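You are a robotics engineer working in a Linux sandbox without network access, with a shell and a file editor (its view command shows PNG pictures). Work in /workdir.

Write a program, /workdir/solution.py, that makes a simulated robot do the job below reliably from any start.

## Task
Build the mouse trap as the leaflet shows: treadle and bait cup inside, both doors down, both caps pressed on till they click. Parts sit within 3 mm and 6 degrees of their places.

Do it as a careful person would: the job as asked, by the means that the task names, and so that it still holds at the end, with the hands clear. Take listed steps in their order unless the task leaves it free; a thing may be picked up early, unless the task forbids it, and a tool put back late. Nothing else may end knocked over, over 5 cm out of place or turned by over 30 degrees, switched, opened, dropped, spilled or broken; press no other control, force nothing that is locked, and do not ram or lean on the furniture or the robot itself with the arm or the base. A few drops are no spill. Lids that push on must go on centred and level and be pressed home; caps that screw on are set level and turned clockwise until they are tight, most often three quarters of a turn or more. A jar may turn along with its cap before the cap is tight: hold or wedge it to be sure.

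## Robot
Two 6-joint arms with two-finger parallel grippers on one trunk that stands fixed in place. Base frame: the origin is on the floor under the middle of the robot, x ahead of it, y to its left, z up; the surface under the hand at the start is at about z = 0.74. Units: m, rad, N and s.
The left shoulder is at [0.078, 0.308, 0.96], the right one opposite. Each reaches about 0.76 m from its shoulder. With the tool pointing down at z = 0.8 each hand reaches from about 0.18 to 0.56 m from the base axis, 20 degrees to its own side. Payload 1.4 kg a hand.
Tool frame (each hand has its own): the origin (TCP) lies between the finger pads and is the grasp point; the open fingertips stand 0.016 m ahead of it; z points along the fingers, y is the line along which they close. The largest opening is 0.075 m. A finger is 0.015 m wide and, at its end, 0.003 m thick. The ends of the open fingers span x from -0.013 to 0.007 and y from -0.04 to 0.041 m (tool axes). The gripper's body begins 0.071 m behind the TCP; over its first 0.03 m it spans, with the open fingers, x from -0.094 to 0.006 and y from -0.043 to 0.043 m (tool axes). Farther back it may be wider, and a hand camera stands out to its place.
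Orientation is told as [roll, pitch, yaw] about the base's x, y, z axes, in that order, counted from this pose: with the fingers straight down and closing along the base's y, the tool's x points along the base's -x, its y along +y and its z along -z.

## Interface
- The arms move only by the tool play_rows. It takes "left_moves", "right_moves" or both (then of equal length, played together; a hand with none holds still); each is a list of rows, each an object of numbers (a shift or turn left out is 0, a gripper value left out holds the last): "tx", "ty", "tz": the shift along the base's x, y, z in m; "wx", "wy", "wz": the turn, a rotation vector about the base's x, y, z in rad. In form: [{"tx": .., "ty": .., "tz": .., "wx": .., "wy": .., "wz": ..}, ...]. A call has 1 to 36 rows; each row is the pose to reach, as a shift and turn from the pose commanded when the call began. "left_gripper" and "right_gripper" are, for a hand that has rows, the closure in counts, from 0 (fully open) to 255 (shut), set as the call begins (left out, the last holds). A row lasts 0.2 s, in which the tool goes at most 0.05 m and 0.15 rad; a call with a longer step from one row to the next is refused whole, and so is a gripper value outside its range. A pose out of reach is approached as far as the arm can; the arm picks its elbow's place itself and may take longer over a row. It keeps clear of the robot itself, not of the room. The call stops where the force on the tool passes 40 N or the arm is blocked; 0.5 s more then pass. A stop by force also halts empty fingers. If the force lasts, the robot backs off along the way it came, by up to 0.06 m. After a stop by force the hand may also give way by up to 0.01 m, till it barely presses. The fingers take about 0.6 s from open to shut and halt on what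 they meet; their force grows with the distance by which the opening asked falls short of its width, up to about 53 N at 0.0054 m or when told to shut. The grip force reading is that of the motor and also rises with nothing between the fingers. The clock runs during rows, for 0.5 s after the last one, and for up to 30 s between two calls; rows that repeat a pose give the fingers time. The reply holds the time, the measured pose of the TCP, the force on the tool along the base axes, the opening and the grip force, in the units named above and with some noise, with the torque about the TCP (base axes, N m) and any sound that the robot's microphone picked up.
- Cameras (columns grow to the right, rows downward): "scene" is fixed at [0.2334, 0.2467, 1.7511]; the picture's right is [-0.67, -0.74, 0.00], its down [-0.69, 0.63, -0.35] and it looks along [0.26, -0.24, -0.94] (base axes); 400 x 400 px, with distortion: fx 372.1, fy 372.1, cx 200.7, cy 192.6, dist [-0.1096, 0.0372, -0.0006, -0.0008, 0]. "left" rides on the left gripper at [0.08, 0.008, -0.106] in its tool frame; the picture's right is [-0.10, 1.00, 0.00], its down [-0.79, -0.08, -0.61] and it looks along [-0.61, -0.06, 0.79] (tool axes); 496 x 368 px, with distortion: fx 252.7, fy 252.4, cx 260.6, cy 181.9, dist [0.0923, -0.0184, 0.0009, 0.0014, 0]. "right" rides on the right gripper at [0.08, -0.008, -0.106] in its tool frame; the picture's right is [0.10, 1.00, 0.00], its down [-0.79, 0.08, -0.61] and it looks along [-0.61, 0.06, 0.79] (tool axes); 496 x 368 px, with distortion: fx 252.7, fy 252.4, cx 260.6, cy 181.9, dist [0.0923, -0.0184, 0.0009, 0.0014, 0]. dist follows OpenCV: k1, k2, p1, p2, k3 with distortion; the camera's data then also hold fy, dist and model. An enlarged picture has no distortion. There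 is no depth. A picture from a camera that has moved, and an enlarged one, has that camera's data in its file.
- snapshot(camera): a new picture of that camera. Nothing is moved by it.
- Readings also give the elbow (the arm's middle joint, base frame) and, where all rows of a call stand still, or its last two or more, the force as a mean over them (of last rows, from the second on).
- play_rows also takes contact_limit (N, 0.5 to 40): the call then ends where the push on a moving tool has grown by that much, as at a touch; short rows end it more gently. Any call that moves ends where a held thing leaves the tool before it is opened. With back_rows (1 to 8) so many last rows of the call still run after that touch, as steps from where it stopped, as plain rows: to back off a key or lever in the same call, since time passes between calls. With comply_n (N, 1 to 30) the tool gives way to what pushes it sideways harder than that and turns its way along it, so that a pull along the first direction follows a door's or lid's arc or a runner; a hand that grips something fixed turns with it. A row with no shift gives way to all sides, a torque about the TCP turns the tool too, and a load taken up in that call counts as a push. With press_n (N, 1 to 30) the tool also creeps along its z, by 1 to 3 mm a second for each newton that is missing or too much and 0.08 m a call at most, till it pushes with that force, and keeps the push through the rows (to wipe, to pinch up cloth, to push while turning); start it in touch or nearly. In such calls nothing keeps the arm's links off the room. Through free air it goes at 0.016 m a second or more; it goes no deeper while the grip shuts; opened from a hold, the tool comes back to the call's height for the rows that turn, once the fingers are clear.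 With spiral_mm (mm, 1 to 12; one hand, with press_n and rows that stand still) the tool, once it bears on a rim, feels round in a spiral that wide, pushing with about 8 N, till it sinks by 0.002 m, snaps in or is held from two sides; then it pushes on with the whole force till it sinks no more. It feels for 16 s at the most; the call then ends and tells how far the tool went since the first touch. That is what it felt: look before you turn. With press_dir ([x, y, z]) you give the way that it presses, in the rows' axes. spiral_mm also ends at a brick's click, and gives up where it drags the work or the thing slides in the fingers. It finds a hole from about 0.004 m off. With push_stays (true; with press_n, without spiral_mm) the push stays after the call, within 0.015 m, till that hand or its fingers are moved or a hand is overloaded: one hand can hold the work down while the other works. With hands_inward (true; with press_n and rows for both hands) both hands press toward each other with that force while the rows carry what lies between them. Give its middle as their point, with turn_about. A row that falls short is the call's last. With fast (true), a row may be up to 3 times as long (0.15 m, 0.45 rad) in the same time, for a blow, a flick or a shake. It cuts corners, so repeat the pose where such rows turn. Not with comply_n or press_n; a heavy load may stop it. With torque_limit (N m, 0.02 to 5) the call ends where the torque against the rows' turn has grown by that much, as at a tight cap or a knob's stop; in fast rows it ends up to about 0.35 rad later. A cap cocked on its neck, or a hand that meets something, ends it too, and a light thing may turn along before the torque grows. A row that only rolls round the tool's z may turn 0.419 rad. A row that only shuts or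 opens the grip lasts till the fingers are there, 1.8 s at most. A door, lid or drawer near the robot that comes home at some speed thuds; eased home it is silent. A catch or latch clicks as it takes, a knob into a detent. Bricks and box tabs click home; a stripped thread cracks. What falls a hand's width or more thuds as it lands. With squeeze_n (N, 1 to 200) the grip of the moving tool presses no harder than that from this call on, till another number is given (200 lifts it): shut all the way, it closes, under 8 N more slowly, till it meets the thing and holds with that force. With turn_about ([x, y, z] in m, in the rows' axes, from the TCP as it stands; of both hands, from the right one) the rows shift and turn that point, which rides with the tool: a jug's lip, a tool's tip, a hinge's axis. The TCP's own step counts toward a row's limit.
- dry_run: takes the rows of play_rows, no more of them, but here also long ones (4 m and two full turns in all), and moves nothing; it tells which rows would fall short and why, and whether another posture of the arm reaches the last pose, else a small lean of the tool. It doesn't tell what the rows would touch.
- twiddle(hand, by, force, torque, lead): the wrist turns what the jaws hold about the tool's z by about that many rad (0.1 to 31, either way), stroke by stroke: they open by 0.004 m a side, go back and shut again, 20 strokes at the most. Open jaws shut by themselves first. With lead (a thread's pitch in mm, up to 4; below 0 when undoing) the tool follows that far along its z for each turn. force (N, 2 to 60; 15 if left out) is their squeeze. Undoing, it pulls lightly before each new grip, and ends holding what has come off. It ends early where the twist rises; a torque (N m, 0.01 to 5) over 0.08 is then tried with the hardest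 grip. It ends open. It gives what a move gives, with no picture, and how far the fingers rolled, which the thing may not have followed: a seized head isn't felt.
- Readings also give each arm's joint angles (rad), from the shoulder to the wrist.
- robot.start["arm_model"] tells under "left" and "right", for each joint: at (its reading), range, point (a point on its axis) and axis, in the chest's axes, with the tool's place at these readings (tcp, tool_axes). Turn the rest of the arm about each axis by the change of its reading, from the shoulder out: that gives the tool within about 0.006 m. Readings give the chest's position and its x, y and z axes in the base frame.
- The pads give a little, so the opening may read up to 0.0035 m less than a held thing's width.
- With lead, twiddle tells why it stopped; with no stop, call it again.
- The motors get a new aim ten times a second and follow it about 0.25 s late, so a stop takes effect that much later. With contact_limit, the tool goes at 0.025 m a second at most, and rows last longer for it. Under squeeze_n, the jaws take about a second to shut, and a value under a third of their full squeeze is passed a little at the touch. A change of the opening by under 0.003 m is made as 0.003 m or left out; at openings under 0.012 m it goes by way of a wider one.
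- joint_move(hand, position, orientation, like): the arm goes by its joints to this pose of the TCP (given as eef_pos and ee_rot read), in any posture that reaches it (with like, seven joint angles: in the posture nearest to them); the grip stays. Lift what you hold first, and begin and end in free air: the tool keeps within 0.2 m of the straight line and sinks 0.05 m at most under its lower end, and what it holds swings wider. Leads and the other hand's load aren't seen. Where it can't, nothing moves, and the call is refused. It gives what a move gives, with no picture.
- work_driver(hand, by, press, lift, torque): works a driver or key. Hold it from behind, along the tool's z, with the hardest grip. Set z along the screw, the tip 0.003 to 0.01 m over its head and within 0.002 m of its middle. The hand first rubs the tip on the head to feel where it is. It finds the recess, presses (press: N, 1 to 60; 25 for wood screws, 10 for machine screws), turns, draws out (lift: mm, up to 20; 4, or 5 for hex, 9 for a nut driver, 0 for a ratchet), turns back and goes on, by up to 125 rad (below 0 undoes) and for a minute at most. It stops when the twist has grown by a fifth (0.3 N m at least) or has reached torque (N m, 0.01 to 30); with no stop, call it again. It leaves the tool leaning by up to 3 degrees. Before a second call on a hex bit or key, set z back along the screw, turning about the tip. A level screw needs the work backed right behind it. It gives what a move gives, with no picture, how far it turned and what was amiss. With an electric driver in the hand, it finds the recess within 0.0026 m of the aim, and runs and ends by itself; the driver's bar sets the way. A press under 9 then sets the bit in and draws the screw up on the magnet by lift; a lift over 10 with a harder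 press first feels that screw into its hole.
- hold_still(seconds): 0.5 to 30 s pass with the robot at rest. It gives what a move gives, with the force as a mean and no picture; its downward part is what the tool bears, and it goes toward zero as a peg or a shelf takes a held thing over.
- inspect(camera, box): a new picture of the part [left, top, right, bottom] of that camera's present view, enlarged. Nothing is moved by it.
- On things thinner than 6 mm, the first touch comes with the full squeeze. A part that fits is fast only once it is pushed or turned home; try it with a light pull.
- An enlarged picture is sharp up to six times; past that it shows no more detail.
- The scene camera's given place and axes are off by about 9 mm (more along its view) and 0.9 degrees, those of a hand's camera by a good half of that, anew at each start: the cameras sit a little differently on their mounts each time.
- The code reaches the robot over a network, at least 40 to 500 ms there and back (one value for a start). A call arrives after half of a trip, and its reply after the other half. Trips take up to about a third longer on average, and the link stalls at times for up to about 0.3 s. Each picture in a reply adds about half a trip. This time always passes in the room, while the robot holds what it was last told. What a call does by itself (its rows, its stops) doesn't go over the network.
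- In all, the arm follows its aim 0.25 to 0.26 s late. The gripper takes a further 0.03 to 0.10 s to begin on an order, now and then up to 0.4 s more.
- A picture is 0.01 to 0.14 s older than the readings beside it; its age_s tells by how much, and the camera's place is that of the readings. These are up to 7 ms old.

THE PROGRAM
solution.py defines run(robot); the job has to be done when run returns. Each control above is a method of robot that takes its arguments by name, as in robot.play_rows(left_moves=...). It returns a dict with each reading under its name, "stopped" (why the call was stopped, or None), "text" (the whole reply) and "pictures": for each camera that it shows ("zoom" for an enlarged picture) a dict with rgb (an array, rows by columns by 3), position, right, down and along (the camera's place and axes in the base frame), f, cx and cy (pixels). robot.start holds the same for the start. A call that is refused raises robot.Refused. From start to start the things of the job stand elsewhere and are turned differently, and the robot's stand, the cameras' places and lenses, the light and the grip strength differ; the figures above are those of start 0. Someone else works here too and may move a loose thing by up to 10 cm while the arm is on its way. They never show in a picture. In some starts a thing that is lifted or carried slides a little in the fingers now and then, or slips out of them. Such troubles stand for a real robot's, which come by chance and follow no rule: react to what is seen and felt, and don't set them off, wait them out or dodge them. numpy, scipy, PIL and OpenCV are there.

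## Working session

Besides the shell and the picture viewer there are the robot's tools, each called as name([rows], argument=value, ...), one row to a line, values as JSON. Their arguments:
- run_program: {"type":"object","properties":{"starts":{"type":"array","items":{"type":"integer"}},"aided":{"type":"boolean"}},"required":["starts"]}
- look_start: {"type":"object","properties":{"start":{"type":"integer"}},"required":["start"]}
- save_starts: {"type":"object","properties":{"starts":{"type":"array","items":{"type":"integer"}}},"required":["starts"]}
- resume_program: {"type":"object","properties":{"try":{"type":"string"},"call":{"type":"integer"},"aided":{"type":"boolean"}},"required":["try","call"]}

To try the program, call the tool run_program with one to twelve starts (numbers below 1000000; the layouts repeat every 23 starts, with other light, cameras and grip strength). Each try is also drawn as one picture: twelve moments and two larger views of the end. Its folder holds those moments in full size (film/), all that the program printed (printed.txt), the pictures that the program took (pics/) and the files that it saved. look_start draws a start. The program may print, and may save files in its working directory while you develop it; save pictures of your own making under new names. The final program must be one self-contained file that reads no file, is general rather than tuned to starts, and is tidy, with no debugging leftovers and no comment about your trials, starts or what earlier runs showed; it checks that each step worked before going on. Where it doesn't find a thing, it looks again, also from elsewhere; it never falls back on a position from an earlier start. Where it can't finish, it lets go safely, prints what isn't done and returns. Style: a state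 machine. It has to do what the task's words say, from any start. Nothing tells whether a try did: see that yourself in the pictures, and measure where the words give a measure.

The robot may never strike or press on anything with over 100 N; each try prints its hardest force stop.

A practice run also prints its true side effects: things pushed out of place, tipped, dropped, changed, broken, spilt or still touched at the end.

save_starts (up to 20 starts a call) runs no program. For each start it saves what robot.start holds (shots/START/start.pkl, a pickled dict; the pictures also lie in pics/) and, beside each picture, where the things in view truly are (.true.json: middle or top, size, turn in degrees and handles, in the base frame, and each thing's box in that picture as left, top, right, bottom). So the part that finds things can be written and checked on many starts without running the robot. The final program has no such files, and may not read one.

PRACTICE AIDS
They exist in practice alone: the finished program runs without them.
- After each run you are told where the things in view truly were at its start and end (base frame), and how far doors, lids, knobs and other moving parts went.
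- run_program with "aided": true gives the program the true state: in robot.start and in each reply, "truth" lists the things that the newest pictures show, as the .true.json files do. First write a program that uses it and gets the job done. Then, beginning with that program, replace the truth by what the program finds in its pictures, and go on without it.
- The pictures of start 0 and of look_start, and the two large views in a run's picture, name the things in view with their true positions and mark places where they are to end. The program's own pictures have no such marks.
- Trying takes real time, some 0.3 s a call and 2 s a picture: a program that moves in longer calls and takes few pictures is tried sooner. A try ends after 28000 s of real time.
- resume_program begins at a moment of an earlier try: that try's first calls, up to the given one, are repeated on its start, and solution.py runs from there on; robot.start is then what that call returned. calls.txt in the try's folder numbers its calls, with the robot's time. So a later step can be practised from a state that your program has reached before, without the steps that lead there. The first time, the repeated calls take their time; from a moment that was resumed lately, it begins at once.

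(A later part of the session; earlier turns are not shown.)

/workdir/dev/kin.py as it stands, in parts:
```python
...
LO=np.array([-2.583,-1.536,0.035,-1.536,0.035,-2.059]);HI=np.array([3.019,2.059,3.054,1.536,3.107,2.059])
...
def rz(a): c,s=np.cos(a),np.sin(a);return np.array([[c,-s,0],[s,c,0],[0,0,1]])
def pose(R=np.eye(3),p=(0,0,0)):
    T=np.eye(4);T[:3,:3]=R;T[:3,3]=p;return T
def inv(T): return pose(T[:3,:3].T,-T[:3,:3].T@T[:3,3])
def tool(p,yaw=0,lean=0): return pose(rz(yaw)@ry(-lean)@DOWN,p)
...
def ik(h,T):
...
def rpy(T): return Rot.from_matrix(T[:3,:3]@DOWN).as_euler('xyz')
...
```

View /tmp/a.png

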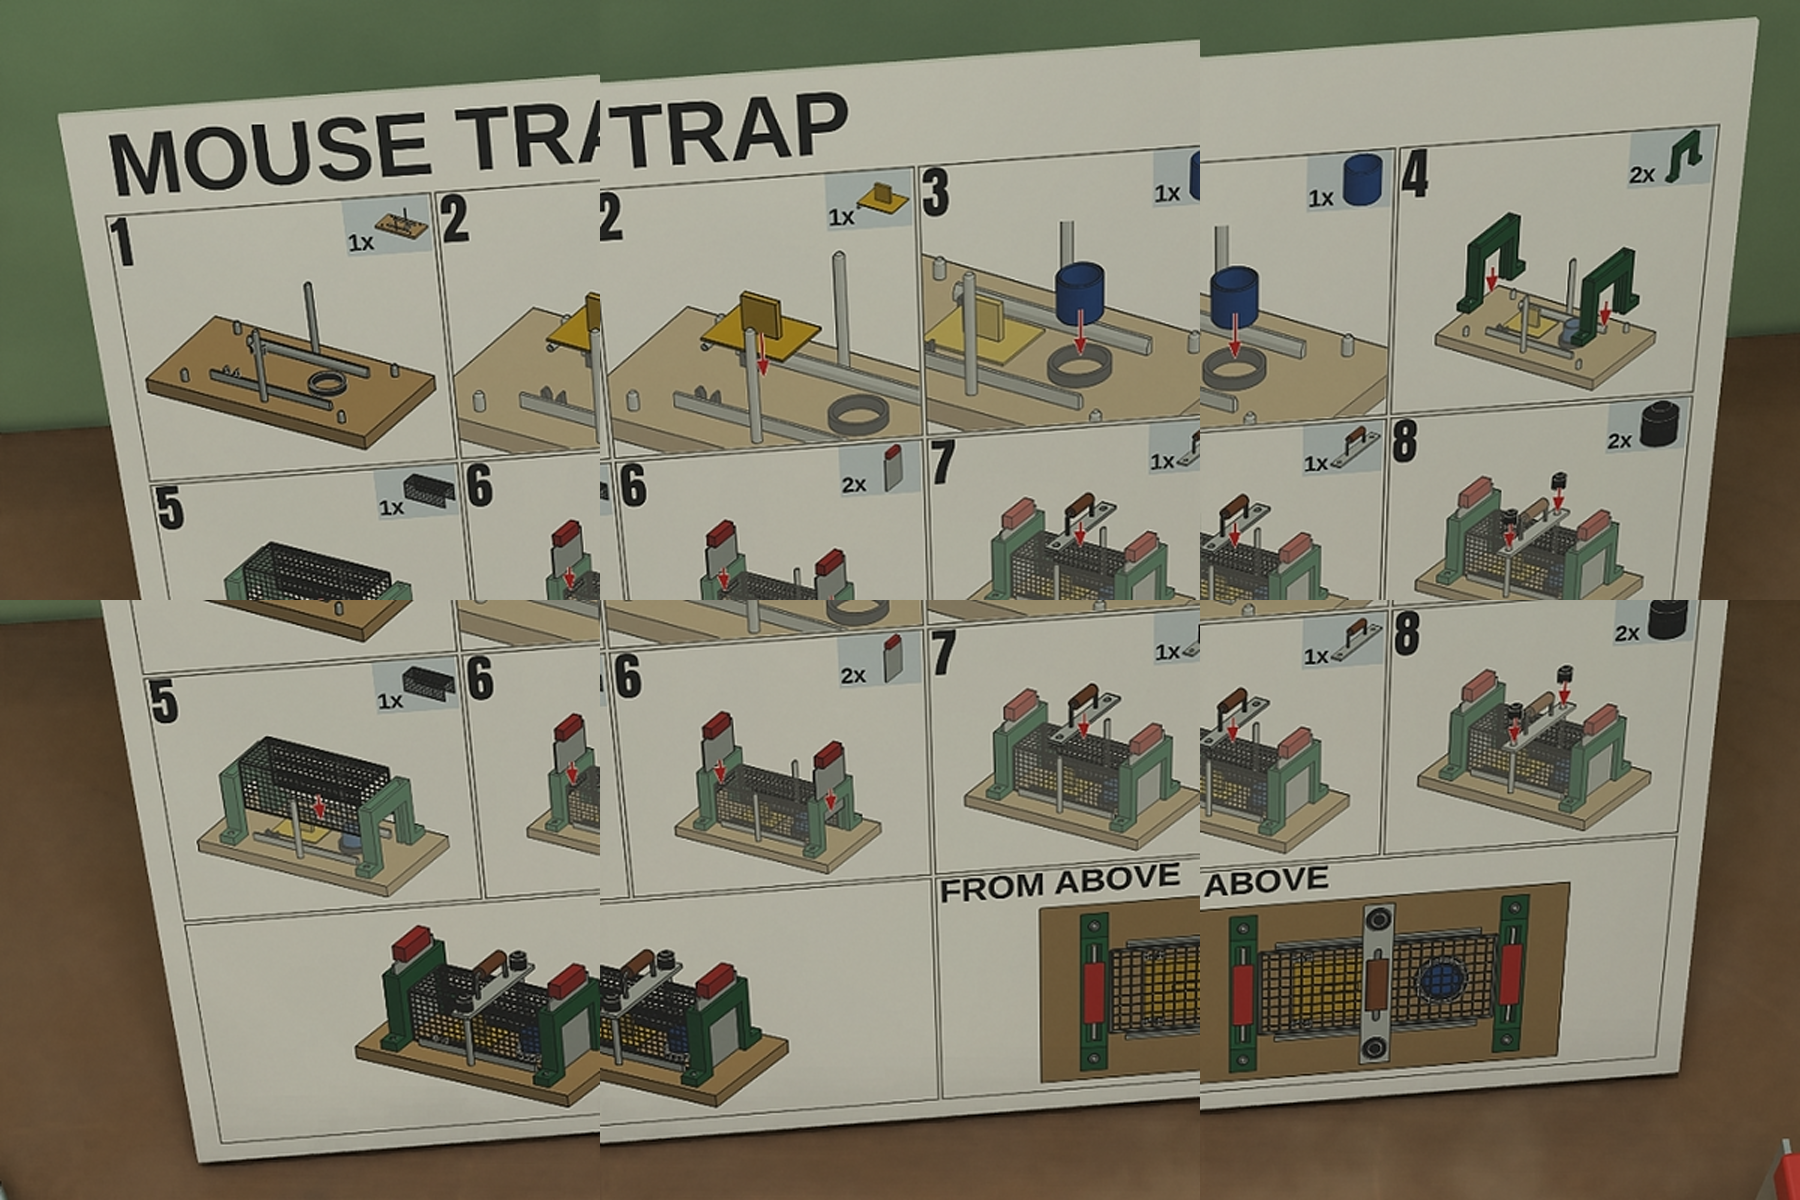

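```bash
cd /workdir/dev; cat > exp2.py <<'EOF'
import time,pickle,cv2
LOG=[]
CAMP={'left':np.array([0.08,0.008,-0.106]),'right':np.array([0.08,-0.008,-0.106])}
def run(robot):
    st={}
    def call(name,tag=None,**k):
        r=getattr(robot,name)(**k)
        if 'time' in r: st['r']=r
        LOG.append((name,k,r,tag,st.get('r')));return r
    def jm(h,T):
        try: return call('joint_move',hand=h,position=T[:3,3].tolist(),orientation=rpy(T).tolist())
        except robot.Refused as e: print('refused',e)
    def ok(h,T):
        q=ik(h,T);return q is not None and (q>LO+0.03).all() and (q<HI-0.03).all()
    def zoom(cam,pic,p,size,tag):
        d=np.array(p)-pic['position'];z=d@pic['along'];u=pic['cx']+pic['f']*(d@pic['right'])/z;v=pic['cy']+pic['f']*(d@pic['down'])/z
        H,W=pic['rgb'].shape[:2];hh=max(size/z*pic['f']/2,H/12);hw=hh*W/H
        u=np.clip(u,hw,W-hw);v=np.clip(v,hh,H-hh)
        return call('inspect',tag,camera=cam,box=[float(u-hw),float(v-hh),float(u+hw),float(v+hh)])
    tr={}
    for t in robot.start['truth']: tr.setdefault(t['name'],[]).append(t)
    def look(h,p,yaw,lean,back,ztcp):
        T=tool((p[0],p[1],ztcp),yaw,lean)
        T[:2,3]-=back*np.array([np.cos(yaw),np.sin(yaw)])
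        if not ok(h,T): print('no',h,p,yaw,lean);return None
        if jm(h,T) is None: return None
        call('hold_still',seconds=0.5)
        return call('snapshot','full',camera=h)['pictures'][h]
    b=tr['trap board'][0];B=pose(rz(np.radians(b['yaw'])),(b['centre'][0],b['centre'][1],0.752))
    bp=lambda x,y,z:(B@[x,y,z,1])[:3]
    for yaw,lean,back,z in [(-0.4,0.1,0.03,0.87),(0.5,0.2,0.03,0.87),(-1.3,0.1,0.04,0.87),(1.2,0.0,0.06,0.87),(-0.2,0.5,0.06,0.86),(-0.4,-0.3,0.08,0.89)]:
        pic=look('left',bp(0,0,0),yaw,lean,back,z)
        if pic is None: continue
        zoom('left',pic,bp(0,0,0.02),0.2,'board')
        zoom('left',pic,bp(0.05,0,0.0),0.12,'board');zoom('left',pic,bp(-0.05,0,0.0),0.12,'board')
    for n,h,zt,s in [('door guide','left',0.86,0.15),('mesh tunnel','left',0.86,0.17)]:
        p=tr[n][-1]['centre']
        for yaw,lean,back in [(0,0.2,0.02),(0.9,0.2,0.03),(-1.0,0.1,0.03),(1.6,0.0,0.04)]:
            pic=look(h,p,yaw,lean,back,zt)
            if pic is not None: zoom(h,pic,p,s,n)
    jm('left',tool((0.28,0.42,0.98)))
    for n,h,zt,s in [('trap treadle','right',0.80,0.08),('bait cup','right',0.80,0.05),('push cap','right',0.79,0.04),('carrying handle','right',0.82,0.12),('drop door','right',0.88,0.15)]:
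        p=tr[n][0]['centre']
        jm('right',tool((p[0]-0.08,p[1],0.93)))
        for yaw,lean,back in [(0.2,0.3,0.03),(0.9,0.2,0.03),(-0.6,0.3,0.04)]:
            pic=look(h,p,yaw,lean,back,zt)
            if pic is not None: zoom(h,pic,p,s,n)
        jm('right',tool((p[0]-0.08,p[1],0.93)))
    pickle.dump(LOG,open('log.pkl','wb'))
EOF
cat kin.py exp2.py > ../solution.py
```

```text
(no output)
```

run_program(starts=[0], aided=true)

```text
start 0: the program ran to its end; ended at 96 s after 133 calls; force stops 0; side effects: none; picture: runs/005_start0/film.png
truly, at the start (base frame, m): trap board middle [0.526, 0.098, 0.784], turned -89.0 degrees; trap treadle middle [0.38, 0.027, 0.754], turned 2.0 degrees; bait cup middle [0.473, -0.074, 0.752], turned -75.0 degrees; mesh tunnel middle [0.565, 0.332, 0.77], turned -70.0 degrees; carrying handle middle [0.429, -0.288, 0.759], turned -121.0 degrees; door guide middle [0.406, 0.372, 0.779], turned -74.0 degrees; drop door middle [0.56, -0.201, 0.797], turned -90.0 degrees; door guide middle [0.43, 0.273, 0.779], turned -104.0 degrees; drop door middle [0.56, -0.257, 0.797], turned -90.0 degrees; push cap middle [0.522, -0.134, 0.748], turned 14.0 degrees; push cap middle [0.564, -0.081, 0.748], turned 81.0 degrees
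truly, at the end (base frame, m): trap board middle [0.526, 0.098, 0.784], turned -89.0 degrees; trap treadle middle [0.38, 0.027, 0.754], turned 2.0 degrees; bait cup middle [0.473, -0.074, 0.752], turned -75.0 degrees; mesh tunnel middle [0.565, 0.332, 0.77], turned -70.0 degrees; carrying handle middle [0.429, -0.288, 0.759], turned -121.0 degrees; door guide middle [0.406, 0.372, 0.779], turned -74.0 degrees; drop door middle [0.577, -0.203, 0.797], turned -90.0 degrees; door guide middle [0.43, 0.273, 0.779], turned -104.0 degrees; drop door middle [0.56, -0.257, 0.797], turned -90.0 degrees; push cap middle [0.522, -0.134, 0.748], turned 14.0 degrees; push cap middle [0.564, -0.081, 0.748], turned 81.0 degrees; mouse trap leaflet middle [0.731, 0.099, 0.873], turned -91.0 degrees
no left [0.526 0.098 0.752] -0.4 -0.3
```

```bash
cd /workdir; R=$(ls -d runs/* | tail -1); ls $R; python3 -c "
import pickle,cv2,numpy as np
L=pickle.load(open('$R/log.pkl','rb'))
Z=[(i,l[3],l[2]['pictures']['zoom']['rgb']) for i,l in enumerate(L) if l[0]=='inspect']
print([(i,t) for i,t,_ in Z])
def sheet(z,name,n=4):
    ims=[cv2.putText(np.ascontiguousarray(a[:368,:496,::-1][::-1,::-1]),str(i),(5,20),0,0.7,(0,255,255),2) for i,t,a in z]
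    while len(ims)%n: ims.append(ims[0]*0)
    cv2.imwrite(name,np.vstack([np.hstack(ims[k:k+n]) for k in range(0,len(ims),n)]))
sheet([z for z in Z if z[1]=='board'][:12],'/tmp/a.png',3)
sheet([z for z in Z if z[1]!='board'],'/tmp/b.png',4)
"
```

```text
calls.txt
film
film.png
log.pkl
pics
printed.txt
solution.py
[(3, 'board'), (4, 'board'), (5, 'board'), (9, 'board'), (10, 'board'), (11, 'board'), (15, 'board'), (16, 'board'), (17, 'board'), (21, 'board'), (22, 'board'), (23, 'board'), (27, 'board'), (28, 'board'), (29, 'board'), (33, 'door guide'), (37, 'door guide'), (41, 'door guide'), (45, 'door guide'), (49, 'mesh tunnel'), (53, 'mesh tunnel'), (57, 'mesh tunnel'), (61, 'mesh tunnel'), (67, 'trap treadle'), (71, 'trap treadle'), (75, 'trap treadle'), (81, 'bait cup'), (85, 'bait cup'), (89, 'bait cup'), (95, 'push cap'), (99, 'push cap'), (103, 'push cap'), (109, 'carrying handle'), (113, 'carrying handle'), (117, 'carrying handle'), (123, 'drop door'), (127, 'drop door'), (131, 'drop door')]
```

View /tmp/a.png

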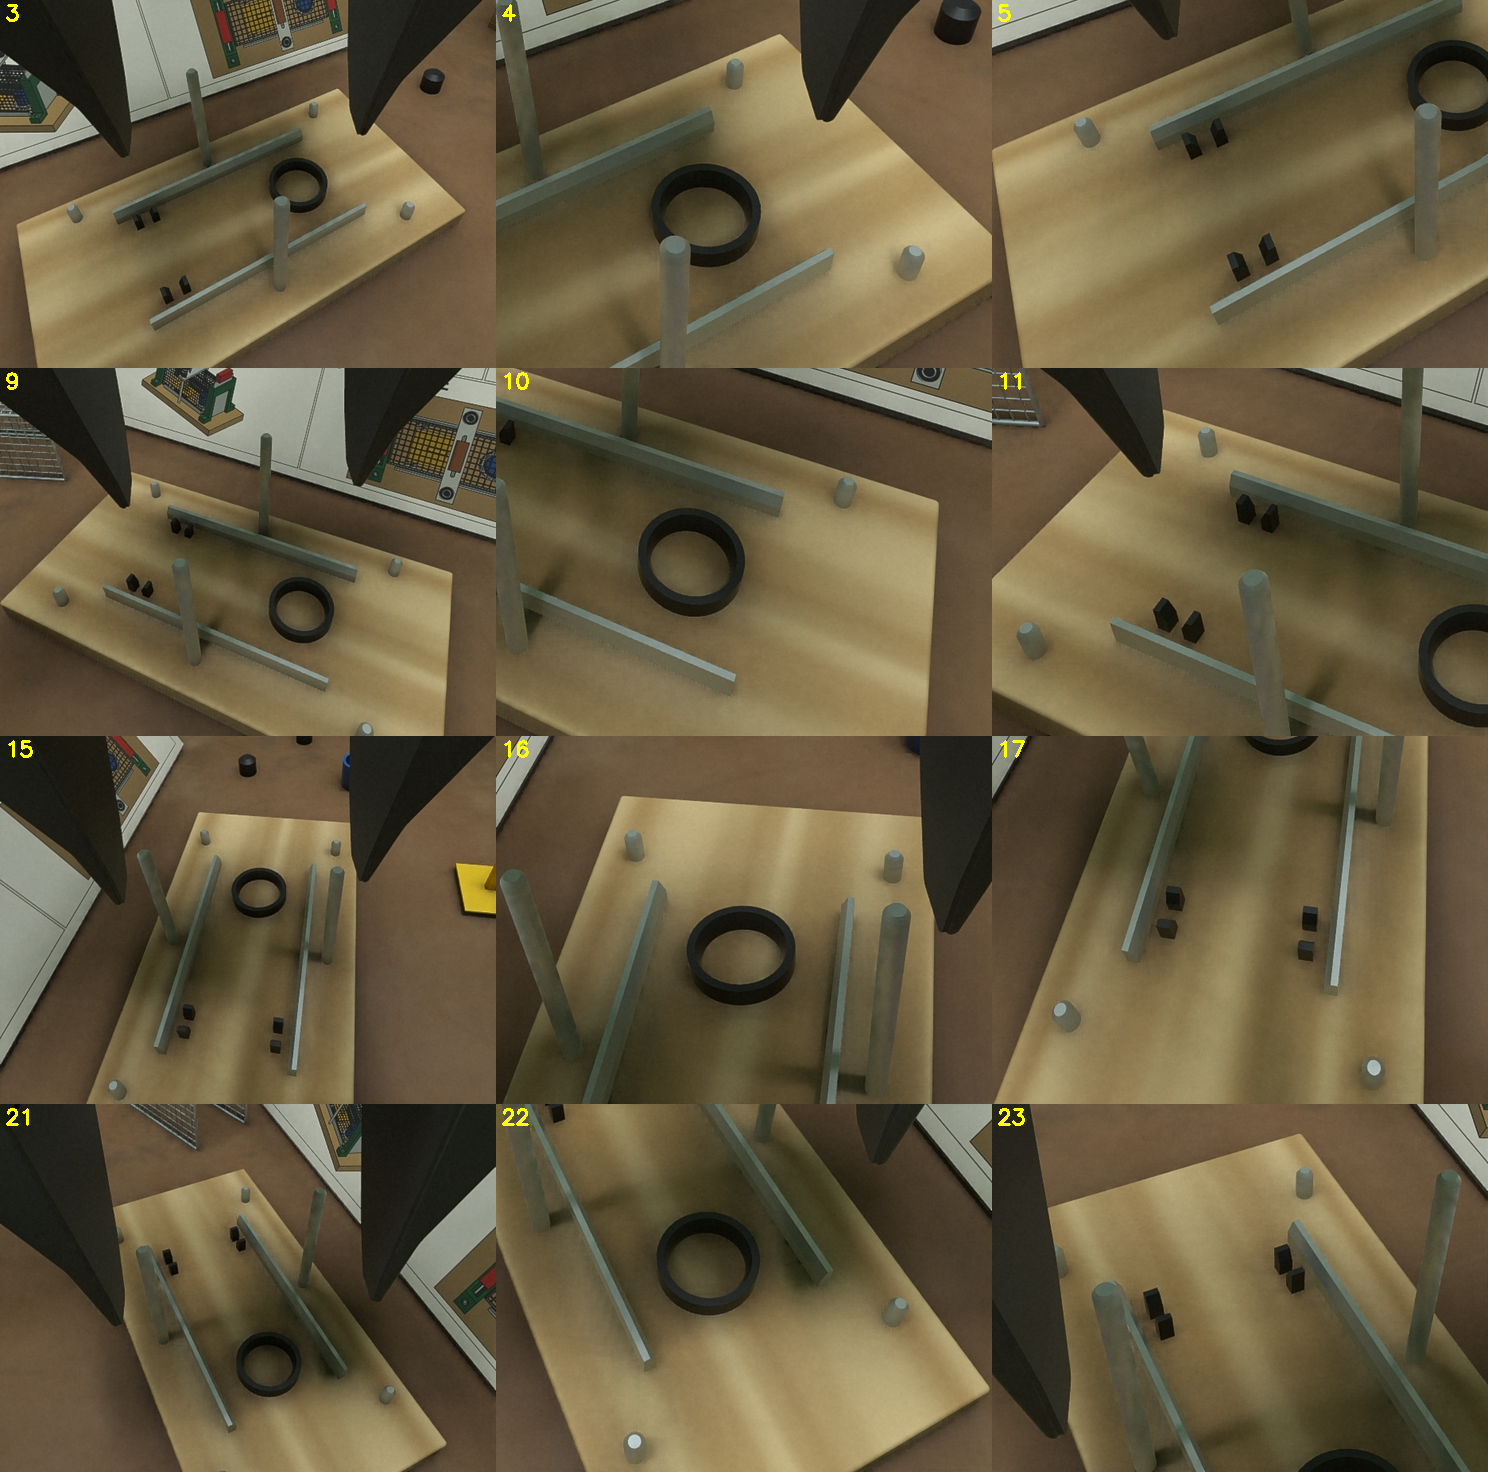

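View /tmp/b.png

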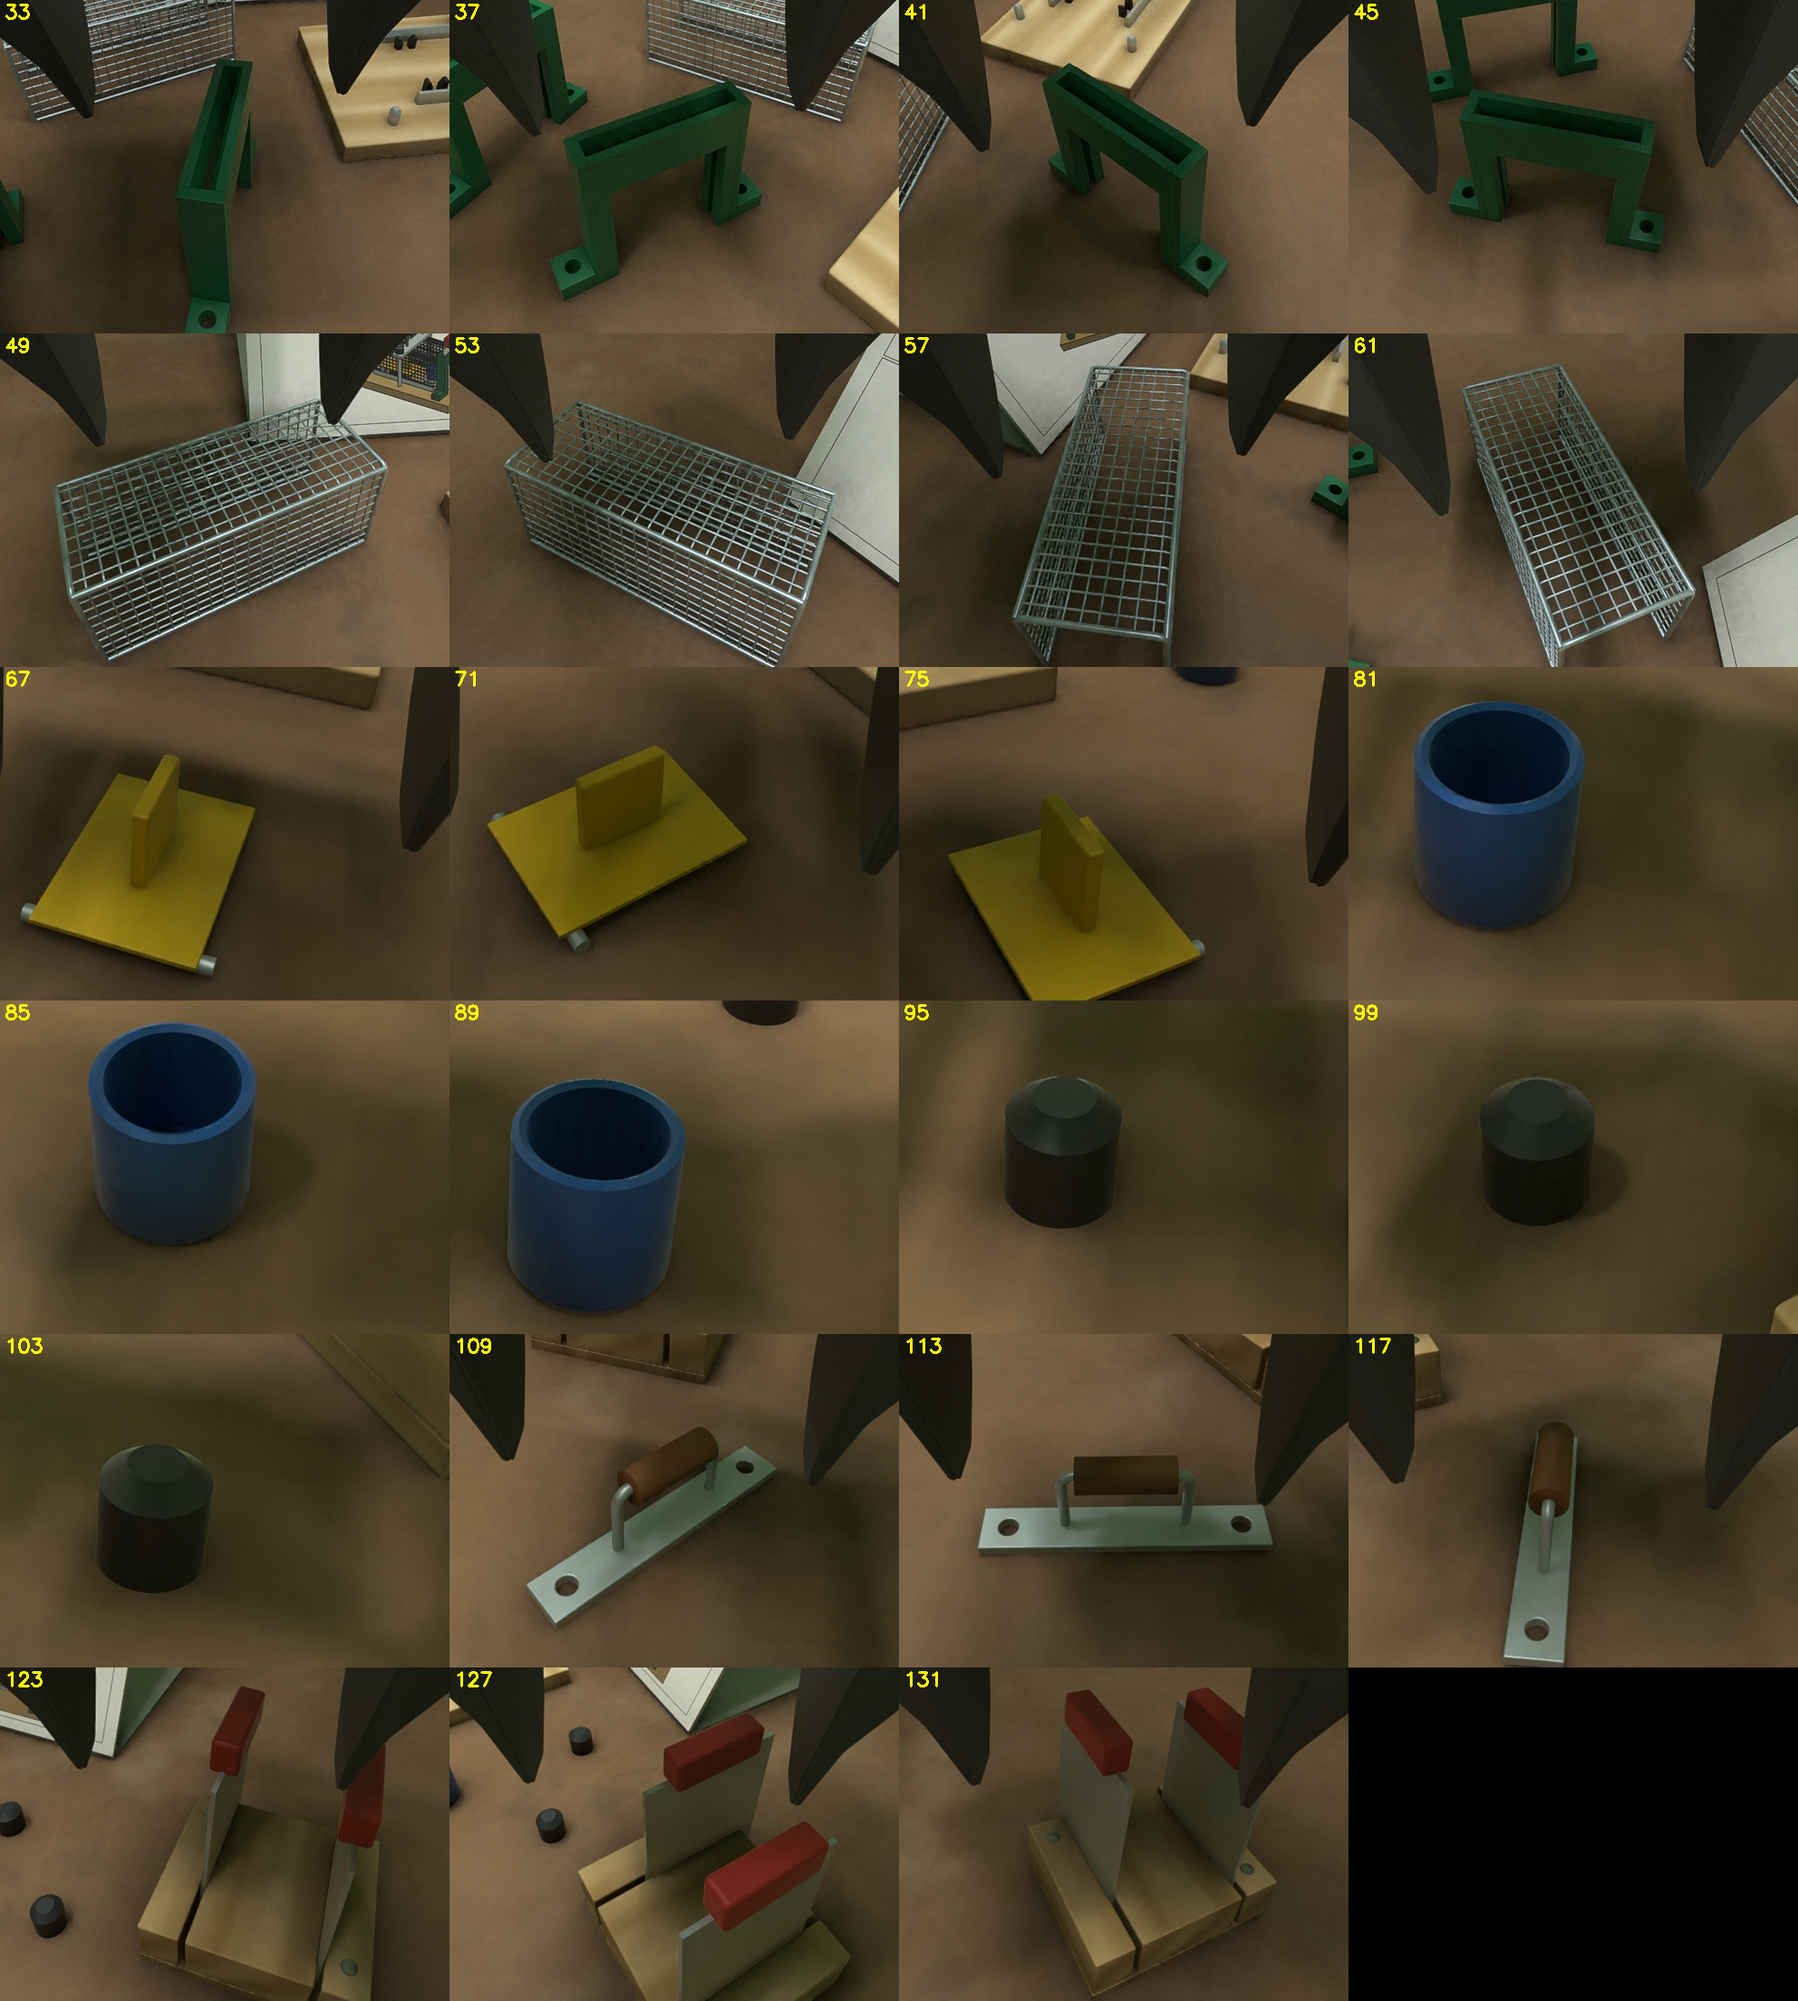

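```bash
cd /workdir/dev; cat > vis.py <<'EOF'
import cv2
from scipy.spatial import ConvexHull
MM=1e-3
def unit(v): return v/np.maximum(np.linalg.norm(v,axis=-1,keepdims=True),1e-12)
def apply(T,P): return np.asarray(P)@T[:3,:3].T+T[:3,3]
def exp6(d): return pose(Rot.from_rotvec(d[3:]).as_matrix(),d[:3])
def log6(T): return np.r_[T[:3,3],Rot.from_matrix(T[:3,:3]).as_rotvec()]

class Shape:
    """Convex solids (for hiding and clearance) and points along their visible edges; built in mm."""
    def __init__(self,step=3.0):
        self.step=step;self.solids=[];self.corners=[];self.rows=[];self.tags=[]
    def solid(self,pts):
        pts=np.asarray(pts,float);hull=ConvexHull(pts)
        planes=hull.equations[np.unique(hull.equations.round(4)+0.0,axis=0,return_index=True)[1]]
        self.solids.append(planes*[1,1,1,MM]);self.corners.append(pts[hull.vertices]*MM)
        return hull
    def mark(self,p,t,n1,n2,r,limb,w):
        p=np.atleast_2d(p);one=np.ones((len(p),1))
        self.rows.append(np.hstack([p*MM,one*t,one*n1,one*n2,one*[r*MM,limb,w]]))
    def edge(self,a,b,n1,n2,r=0.0,w=1.0,limb=0):
        a,b,n1,n2=(np.array(v,float) for v in (a,b,n1,n2))
        n=max(1,int(np.linalg.norm(b-a)/self.step+0.37));s=(np.arange(n)[:,None]+0.5)/n
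        inset=0 if limb else r*(n1+n2)/(1+n1@n2)
        self.mark(a+s*(b-a)-inset,unit(b-a),n1,n2,r,limb,w)
    def block(self,pts,r=0.0,w=1.0):
        hull=self.solid(pts);N=hull.equations[:,:3]
        for i,near in enumerate(hull.neighbors):
            for j in near:
                if j>i and N[i]@N[j]<0.999:
                    a,b=hull.points[np.intersect1d(hull.simplices[i],hull.simplices[j])]
                    self.edge(a,b,N[i],N[j],r,w)
    def box(self,x,y,z,r=0.0,w=1.0):
        pts=[(a,b,c) for a in x for b in y for c in z]
        if w: self.block(pts,r,w)
        else: self.solid(pts)
    def circle(self,o,axis,radius,n1,n2,w=1.0,r=0.0):
        """n1 and n2 are the normals of the two faces, as (outward, along the axis)."""
        axis=np.array(axis,float);u=np.roll(axis,1);v=np.cross(axis,u)
        n=max(12,int(2*np.pi*radius/self.step));a=(np.arange(n)[:,None]+0.5)*2*np.pi/n
        out=np.cos(a)*u+np.sin(a)*v;n1,n2=unit(np.array(n1,float)),unit(np.array(n2,float))
        m1,m2=n1[0]*out+n1[1]*axis,n2[0]*out+n2[1]*axis
        self.mark(np.array(o)+radius*out-r*(m1+m2)/(1+n1@n2),np.cross(axis,out),m1,m2,r,0,w)
    def rod(self,a,b,radius,w=1.0):
        for side in (-1,1): self.edge(a,b,(0,0,0),(0,0,0),radius,w,side)
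    def lathe(self,o,axis,profile,w=1.0,hides=True,first=True):
        """A convex turned body; profile lists (radius, height) from the foot up."""
        o,axis=np.array(o,float),np.array(axis,float);u=np.roll(axis,1);v=np.cross(axis,u)
        a=np.arange(12)[:,None]*np.pi/6
        if hides: self.solid(np.vstack([o+h*axis+r*(np.cos(a)*u+np.sin(a)*v) for r,h in profile]))
        normals=[(0,-1)]+[(h1-h0,r0-r1) for (r0,h0),(r1,h1) in zip(profile,profile[1:])]+[(0,1)]
        for k,(r,h) in enumerate(profile):
            if k or first: self.circle(o+h*axis,axis,r,normals[k],normals[k+1],w)
            if k and abs(profile[k-1][0]-r)<1e-9: self.rod(o+profile[k-1][1]*axis,o+h*axis,r,w)
    def within(self,P):
        return np.any([(P@s[:,:3].T+s[:,3]).max(1)<0 for s in self.solids],axis=0)
    def done(self):
        """Drops the edges that lie inside the body or in a flat face of it."""
        E=np.vstack(self.rows);n1,n2=E[:,6:9],E[:,9:12]
        P=E[:,:3]+E[:,12:13]*(n1+n2)/(1+(n1*n2).sum(1,keepdims=True));e=0.15*MM
        a,b,c=self.within(P+e*(n1-n2)),self.within(P+e*(n2-n1)),self.within(P+e*(n1+n2))
        keep=(E[:,13]!=0)|(~a&~b&~c)|(c&(a!=b))
        E=E[keep]
        self.P,self.t,self.n1,self.n2,self.r,self.limb,self.w=E[:,:3],E[:,3:6],E[:,6:9],E[:,9:12],E[:,12],E[:,13],E[:,14]
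        self.planes=np.vstack(self.solids) if self.solids else np.zeros((0,4))
        self.first=np.cumsum([0]+[len(s) for s in self.solids[:-1]])
        self.points=np.vstack(self.corners) if self.corners else self.P
        return self
    def hides(self,eye,X,grow):
        """Which of the points X are hidden from the eye by this shape, grown by grow."""
        if not self.solids: return np.zeros(len(X),bool)
        at=self.planes[:,:3]@eye+self.planes[:,3]-grow;rate=(X-eye)@self.planes[:,:3].T
        rate[np.abs(rate)<1e-12]=1e-12;s=-at/rate
        enter=np.maximum.reduceat(np.where(rate<0,s,0),self.first,axis=1)
        leave=np.minimum.reduceat(np.where(rate>0,s,1),self.first,axis=1)
        return (enter<leave).any(1)
    def contour(self,eye):
        """Edge points as seen from the eye: places, facing, outward direction of those on the outline."""
        view=unit(eye-self.P);f1,f2=(self.n1*view).sum(1),(self.n2*view).sum(1)
        side=unit(np.cross(self.t,view));mid=unit(self.n1+self.n2)
        side*=np.where(self.limb!=0,self.limb,np.sign((side*mid).sum(1)))[:,None]
        rim=(self.limb!=0)|(f1*f2<0)
        X=self.P+self.r[:,None]*np.where(rim[:,None],side,mid)
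        seen=(self.limb!=0)|(np.maximum(f1,f2)>0.03)
        return X,seen,rim,side

class View:
    """An undistorted picture; T is the camera's pose as the robot reports it."""
    def __init__(self,pic):
        self.rgb=pic['rgb'];self.f=pic['f'];self.c=np.array([pic['cx'],pic['cy']])-0.5
        u,_,vt=np.linalg.svd(np.array([pic['right'],pic['down'],pic['along']]).T)
        self.T=pose(u@vt,pic['position']);self.size=np.array(self.rgb.shape[1::-1])
        self.tone=np.sqrt(self.rgb.astype(np.float32)+6);self.cache={}
    def pixels(self,X): return self.c+self.f*X[...,:2]/np.maximum(X[...,2:],1e-3)
    def rays(self,uv): uv=np.asarray(uv,float);return np.concatenate([(uv-self.c)/self.f,np.ones(uv.shape[:-1]+(1,))],-1)
    def smooth(self,s):
        if s not in self.cache: self.cache[s]=cv2.GaussianBlur(self.tone,(0,0),s)
        return self.cache[s]
    def field(self,s):
        """Edge direction (as a doubled angle) times a saturating edge strength, blurred by s pixels."""
        if ('field',s) not in self.cache:
            im=self.smooth(1.0);gx,gy=cv2.Sobel(im,-1,1,0)/8,cv2.Sobel(im,-1,0,1)/8
            xx,yy,xy=(gx*gx).sum(2),(gy*gy).sum(2),(gx*gy).sum(2)
            F=np.dstack([xx-yy,2*xy])/(xx+yy+0.03)[...,None]
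            self.cache['field',s]=cv2.GaussianBlur(F,(0,0),s)*max(1,s/1.5)
        return self.cache['field',s]

def sample(im,uv):
    return cv2.remap(im,uv[...,0].astype(np.float32),uv[...,1].astype(np.float32),cv2.INTER_LINEAR,borderMode=cv2.BORDER_REPLICATE)

def outline(view,shape,T,others=(),margin=3):
    """The visible edge points of shape at pose T (camera frame): index, place, pixel, normal in the picture."""
    eye=inv(T)[:3,3];X,seen,rim,side=shape.contour(eye)
    C=apply(T,X);uv=view.pixels(C)
    seen&=(C[:,2]>0.02)&(uv>=margin).all(1)&(uv<=view.size-1-margin).all(1)
    i=np.flatnonzero(seen)
    i=i[~shape.hides(eye,X[i]+0.5*MM*unit(eye-X[i]),-0.1*MM)]
    for other,To,grow in others:
        back=inv(To);Y=apply(back,C[i]*(1-(0.5*MM+3*max(grow,0))/np.linalg.norm(C[i],axis=1,keepdims=True)))
        i=i[~other.hides(back[:3,3],Y,grow)]
    d=view.pixels(C[i]+1e-4*shape.t[i]@T[:3,:3].T)-uv[i]
    long=np.linalg.norm(d,axis=1)>0.25e-4*view.f/C[i,2]
    i,d=i[long],unit(d[long]);n=np.c_[d[:,1],-d[:,0]]
    out=view.pixels(C[i]+1e-4*side[i]@T[:3,:3].T)-uv[i]
    n*=np.where((out*n).sum(1)<0,-1,1)[:,None]
    return i,X[i],uv[i],n,rim[i]

def crossings(view,uv,n,reach,blur,most=4):
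    """The strongest edges that cross each normal within reach: offsets (px) and strengths (0 to 1)."""
    step=max(0.5,blur/2);s=np.arange(-reach-2*step,reach+2.01*step,step);t=np.c_[-n[:,1],n[:,0]]
    line=uv[:,None]+s[None,:,None]*n[:,None];im=view.smooth(blur)
    a,b,c=(sample(im,line+k*1.5*blur*t[:,None]) for k in (-1,0,1))
    prof=(a+b+c)/3;g=np.linalg.norm(prof[:,2:]-prof[:,:-2],axis=2)/(2*step)
    along=np.linalg.norm(c-a,axis=2)[:,2:-2]/(3*blur)
    mid=g[:,1:-1];peak=(mid>g[:,:-2])&(mid>=g[:,2:])&(along<0.6*mid)
    shift=0.5*(g[:,:-2]-g[:,2:])/np.minimum(g[:,:-2]-2*mid+g[:,2:],-1e-6)
    level=mid*max(blur,1.0);power=peak*level**2/(level**2+0.15**2)*(1+0.1*np.minimum(level,2))/1.2
    k=np.argsort(-power,axis=1)[:,:most];row=np.arange(len(uv))[:,None]
    return s[2:-2][k]+step*np.clip(shift[row,k],-0.5,0.5),power[row,k]

def slopes(view,T,X,n):
    """Change of each point's offset along its normal with a small motion of the shape in its own frame."""
    C=apply(T,X);g=np.c_[n,-(n*C[:,:2]).sum(1)/C[:,2]]*(view.f/C[:,2:]);g=g@T[:3,:3]
    return np.c_[g,np.cross(X,g)]

def fit(views,shape,T,prior,others=(),widths=(6,3,1.5,0.8),mean=None):
    """Moves pose T till the shape's edges lie on the pictures' edges; prior is an information matrix."""
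    mean=T if mean is None else mean
    for width in widths:
        found=[]
        for view in views:
            i,X,uv,n,rim=outline(view,shape,T,others)
            if len(i):
                off,power=crossings(view,uv,n,2.5*width+1,0.7 if width<2 else 1.2 if width<5 else 2.0)
                found.append((view,X,n,(uv*n).sum(1)[:,None]+off,power,shape.w[i]))
        if not found: return T,prior,0.0,0
        for _ in range(5):
            H,b,hit,count=prior.copy(),-prior@log6(inv(mean)@T),0.0,0.0
            for view,X,n,goal,power,w in found:
                e=goal-(view.pixels(apply(T,X))*n).sum(1)[:,None]
                like=power*np.exp(-0.5*(e/width)**2);share=like/(like.sum(1,keepdims=True)+0.15)
                J=slopes(view,T,X,n);k=w/max(width,1.0)**2/2
                H+=J.T@(J*(k*share.sum(1))[:,None]);b+=J.T@(k*(share*e).sum(1))
                hit+=w@(power*np.exp(-0.5*(e/1.2)**2)).max(1);count+=w.sum()
            T=T@exp6(np.linalg.solve(H,b))
    return T,H,hit/count,count

def slide(view,shape,T,reach,others=(),blur=2.0):
    """Best sideways shift of pose T within reach pixels, and how well the edges agree there."""
    i,X,uv,n,rim=outline(view,shape,T,others,margin=0)
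    if len(i)<8: return T,0.0
    pad=int(reach);F=cv2.copyMakeBorder(view.field(blur),pad,pad,pad,pad,cv2.BORDER_CONSTANT)
    p=np.rint(uv).astype(int);lo,hi=p.min(0),p.max(0)+1;w=shape.w[i]/shape.w[i].sum()
    K=np.zeros((hi[1]-lo[1],hi[0]-lo[0],2),np.float32)
    np.add.at(K,(p[:,1]-lo[1],p[:,0]-lo[0]),np.c_[n[:,0]**2-n[:,1]**2,2*n[:,0]*n[:,1]]*w[:,None])
    S=cv2.matchTemplate(F[lo[1]:hi[1]+2*pad,lo[0]:hi[0]+2*pad],K,cv2.TM_CCORR)
    _,best,_,at=cv2.minMaxLoc(S);centre=uv.mean(0)
    a,b=unit(view.rays(centre)),unit(view.rays(centre+np.array(at)-pad))
    return pose(Rot.from_rotvec(np.cross(a,b)).as_matrix())@T,best

def info(*sigmas): return np.diag(1/np.array(sigmas,float)**2)
EOF
cat > dbg.py <<'EOF'
import pickle,glob,sys
np.set_printoptions(precision=4,suppress=True,linewidth=170)
def draw(view,items,scale=2,flip=True,gain=1.5):
    im=cv2.resize(np.clip(view.rgb[:,:,::-1]*float(gain),0,255).astype(np.uint8),None,fx=scale,fy=scale,interpolation=cv2.INTER_CUBIC)
    for k,it in enumerate(items):
        shape,T=it[:2];others=it[2] if len(it)>2 else ()
        i,X,uv,n,rim=outline(view,shape,T,others)
        for p,m in zip((uv+0.5)*scale-0.5,n):
            t=np.array([-m[1],m[0]])*1.5
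            cv2.line(im,tuple(np.rint((p-t)*16).astype(int).tolist()),tuple(np.rint((p+t)*16).astype(int).tolist()),[(255,0,255),(255,255,0),(0,0,255),(0,255,255)][k%4],1,cv2.LINE_AA,4)
    return np.ascontiguousarray(im[::-1,::-1]) if flip else im
def sheet(ims,name,n=3,labels=None):
    h=max(i.shape[0] for i in ims);w=max(i.shape[1] for i in ims)
    ims=[cv2.copyMakeBorder(i,0,h-i.shape[0],0,w-i.shape[1],cv2.BORDER_CONSTANT) for i in ims]
    if labels is not None:
        for i,l in zip(ims,labels): cv2.putText(i,str(l),(4,16),0,0.5,(0,255,255),1,cv2.LINE_AA)
    while len(ims)%n: ims.append(ims[0]*0)
    cv2.imwrite(name,np.vstack([np.hstack(ims[k:k+n]) for k in range(0,len(ims),n)]))
def truepose(t): return pose(rz(np.radians(t['yaw'])),(t['centre'][0],t['centre'][1],t['centre'][2]-t['size'][2]/2))
EOF
cat > m1.py <<'EOF'
for f in ['kin','vis','dbg']: exec(open(f+'.py').read())
L=pickle.load(open('../runs/005_start0/log.pkl','rb'))
V={i:View(l[2]['pictures']['zoom']) for i,l in enumerate(L) if l[0]=='inspect'}
# hand-picked pixels in the flipped contact sheet of the board
def px(i,x,y):
    k=[3,4,5,9,10,11,15,16,17,21,22,23].index(i);return np.array([495-(x-496*(k%3)),367-(y-368*(k//3))],float)
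B=pose(rz(np.radians(-89)),(0.526,0.098,0.752))
s=Shape();s.box((-110,110),(-58,58),(-12,0));s.done()
Ts={}
for g in [3,9,15,21,27]:
    vs=[V[g],V[g+1],V[g+2]];T=inv(vs[0].T)@B
    T,sc=slide(vs[0],s,T,50,blur=3.0)
    T,H,q,c=fit(vs[:1],s,T,info(.01,.01,.01,.05,.05,.05),widths=(12,8,6,3,1.5,0.8));T,H,q,c=fit(vs,s,T,info(.01,.01,.01,.05,.05,.05),widths=(3,1.5,0.8))
    Ts[g]=Ts[g+1]=Ts[g+2]=T;print(g,sc,q,c,log6(inv(B)@vs[0].T@T))
def tri(name,*obs):
    A=np.zeros((3,3));b=np.zeros(3)
    for i,x,y in obs:
        C=inv(Ts[i]);d=unit(C[:3,:3]@V[i].rays(px(i,x,y)));M=np.eye(3)-np.outer(d,d);A+=M;b+=M@C[:3,3]
    print(name,np.linalg.solve(A,b)*1000)
tri('pin top',(4,913,251),(16,893,855),(22,901,1305))
tri('pin top2',(4,735,63),(10,846,482),(16,633,835))
tri('pin top3',(5,1083,122),(11,1205,432),(17,1060,1009))
tri('post top',(4,675,241),(11,1253,575),(16,897,908))
tri('ring',(4,706,208),(10,691,556),(16,741,947),(22,708,1258))
tri('rail end',(4,832,252),(10,733,678),(16,849,900))
tri('rail end2',(5,1213,310),(11,1113,622),(17,1332,989))
tri('fork',(5,1234,256),(11,1160,603),(17,1306,947))
tri('fork2',(5,1270,238),(11,1197,615),(17,1310,908))
EOF
python3 m1.py
```

```text
3 0.9064545631408691 0.8515477017324903 434.0 [-0.0073 -0.0039  0.0005 -0.0565  0.0017 -0.015 ]
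9 0.8371314406394958 0.8808039612524183 416.0 [-0.005  -0.0084 -0.0003 -0.0568  0.0018 -0.0202]
15 1.0730782747268677 0.7902179997932798 378.0 [ 0.0054 -0.0006 -0.0032 -0.0337  0.0588  0.0072]
21 0.7743529677391052 0.5457407733776657 453.0 [ 0.0013 -0.0074  0.0017 -0.0657  0.0056 -0.0012]
27 0.826394259929657 0.8824465441455464 433.0 [-0.006  -0.0042 -0.0063 -0.0478  0.0176 -0.0234]
pin top [ 73.8026 -24.2277  33.248 ]
pin top2 [78.7557 45.0506  9.1566]
pin top3 [-83.7352  50.4054   1.6155]
post top [ -1.5372 -41.1954  69.3567]
ring [36.9505  0.542   4.4564]
rail end [ 59.7451 -31.5116   6.2527]
rail end2 [-64.896  -28.1936  -2.0659]
fork [-54.4374 -18.7567   1.0472]
fork2 [-42.2545 -18.5597   1.1886]
```

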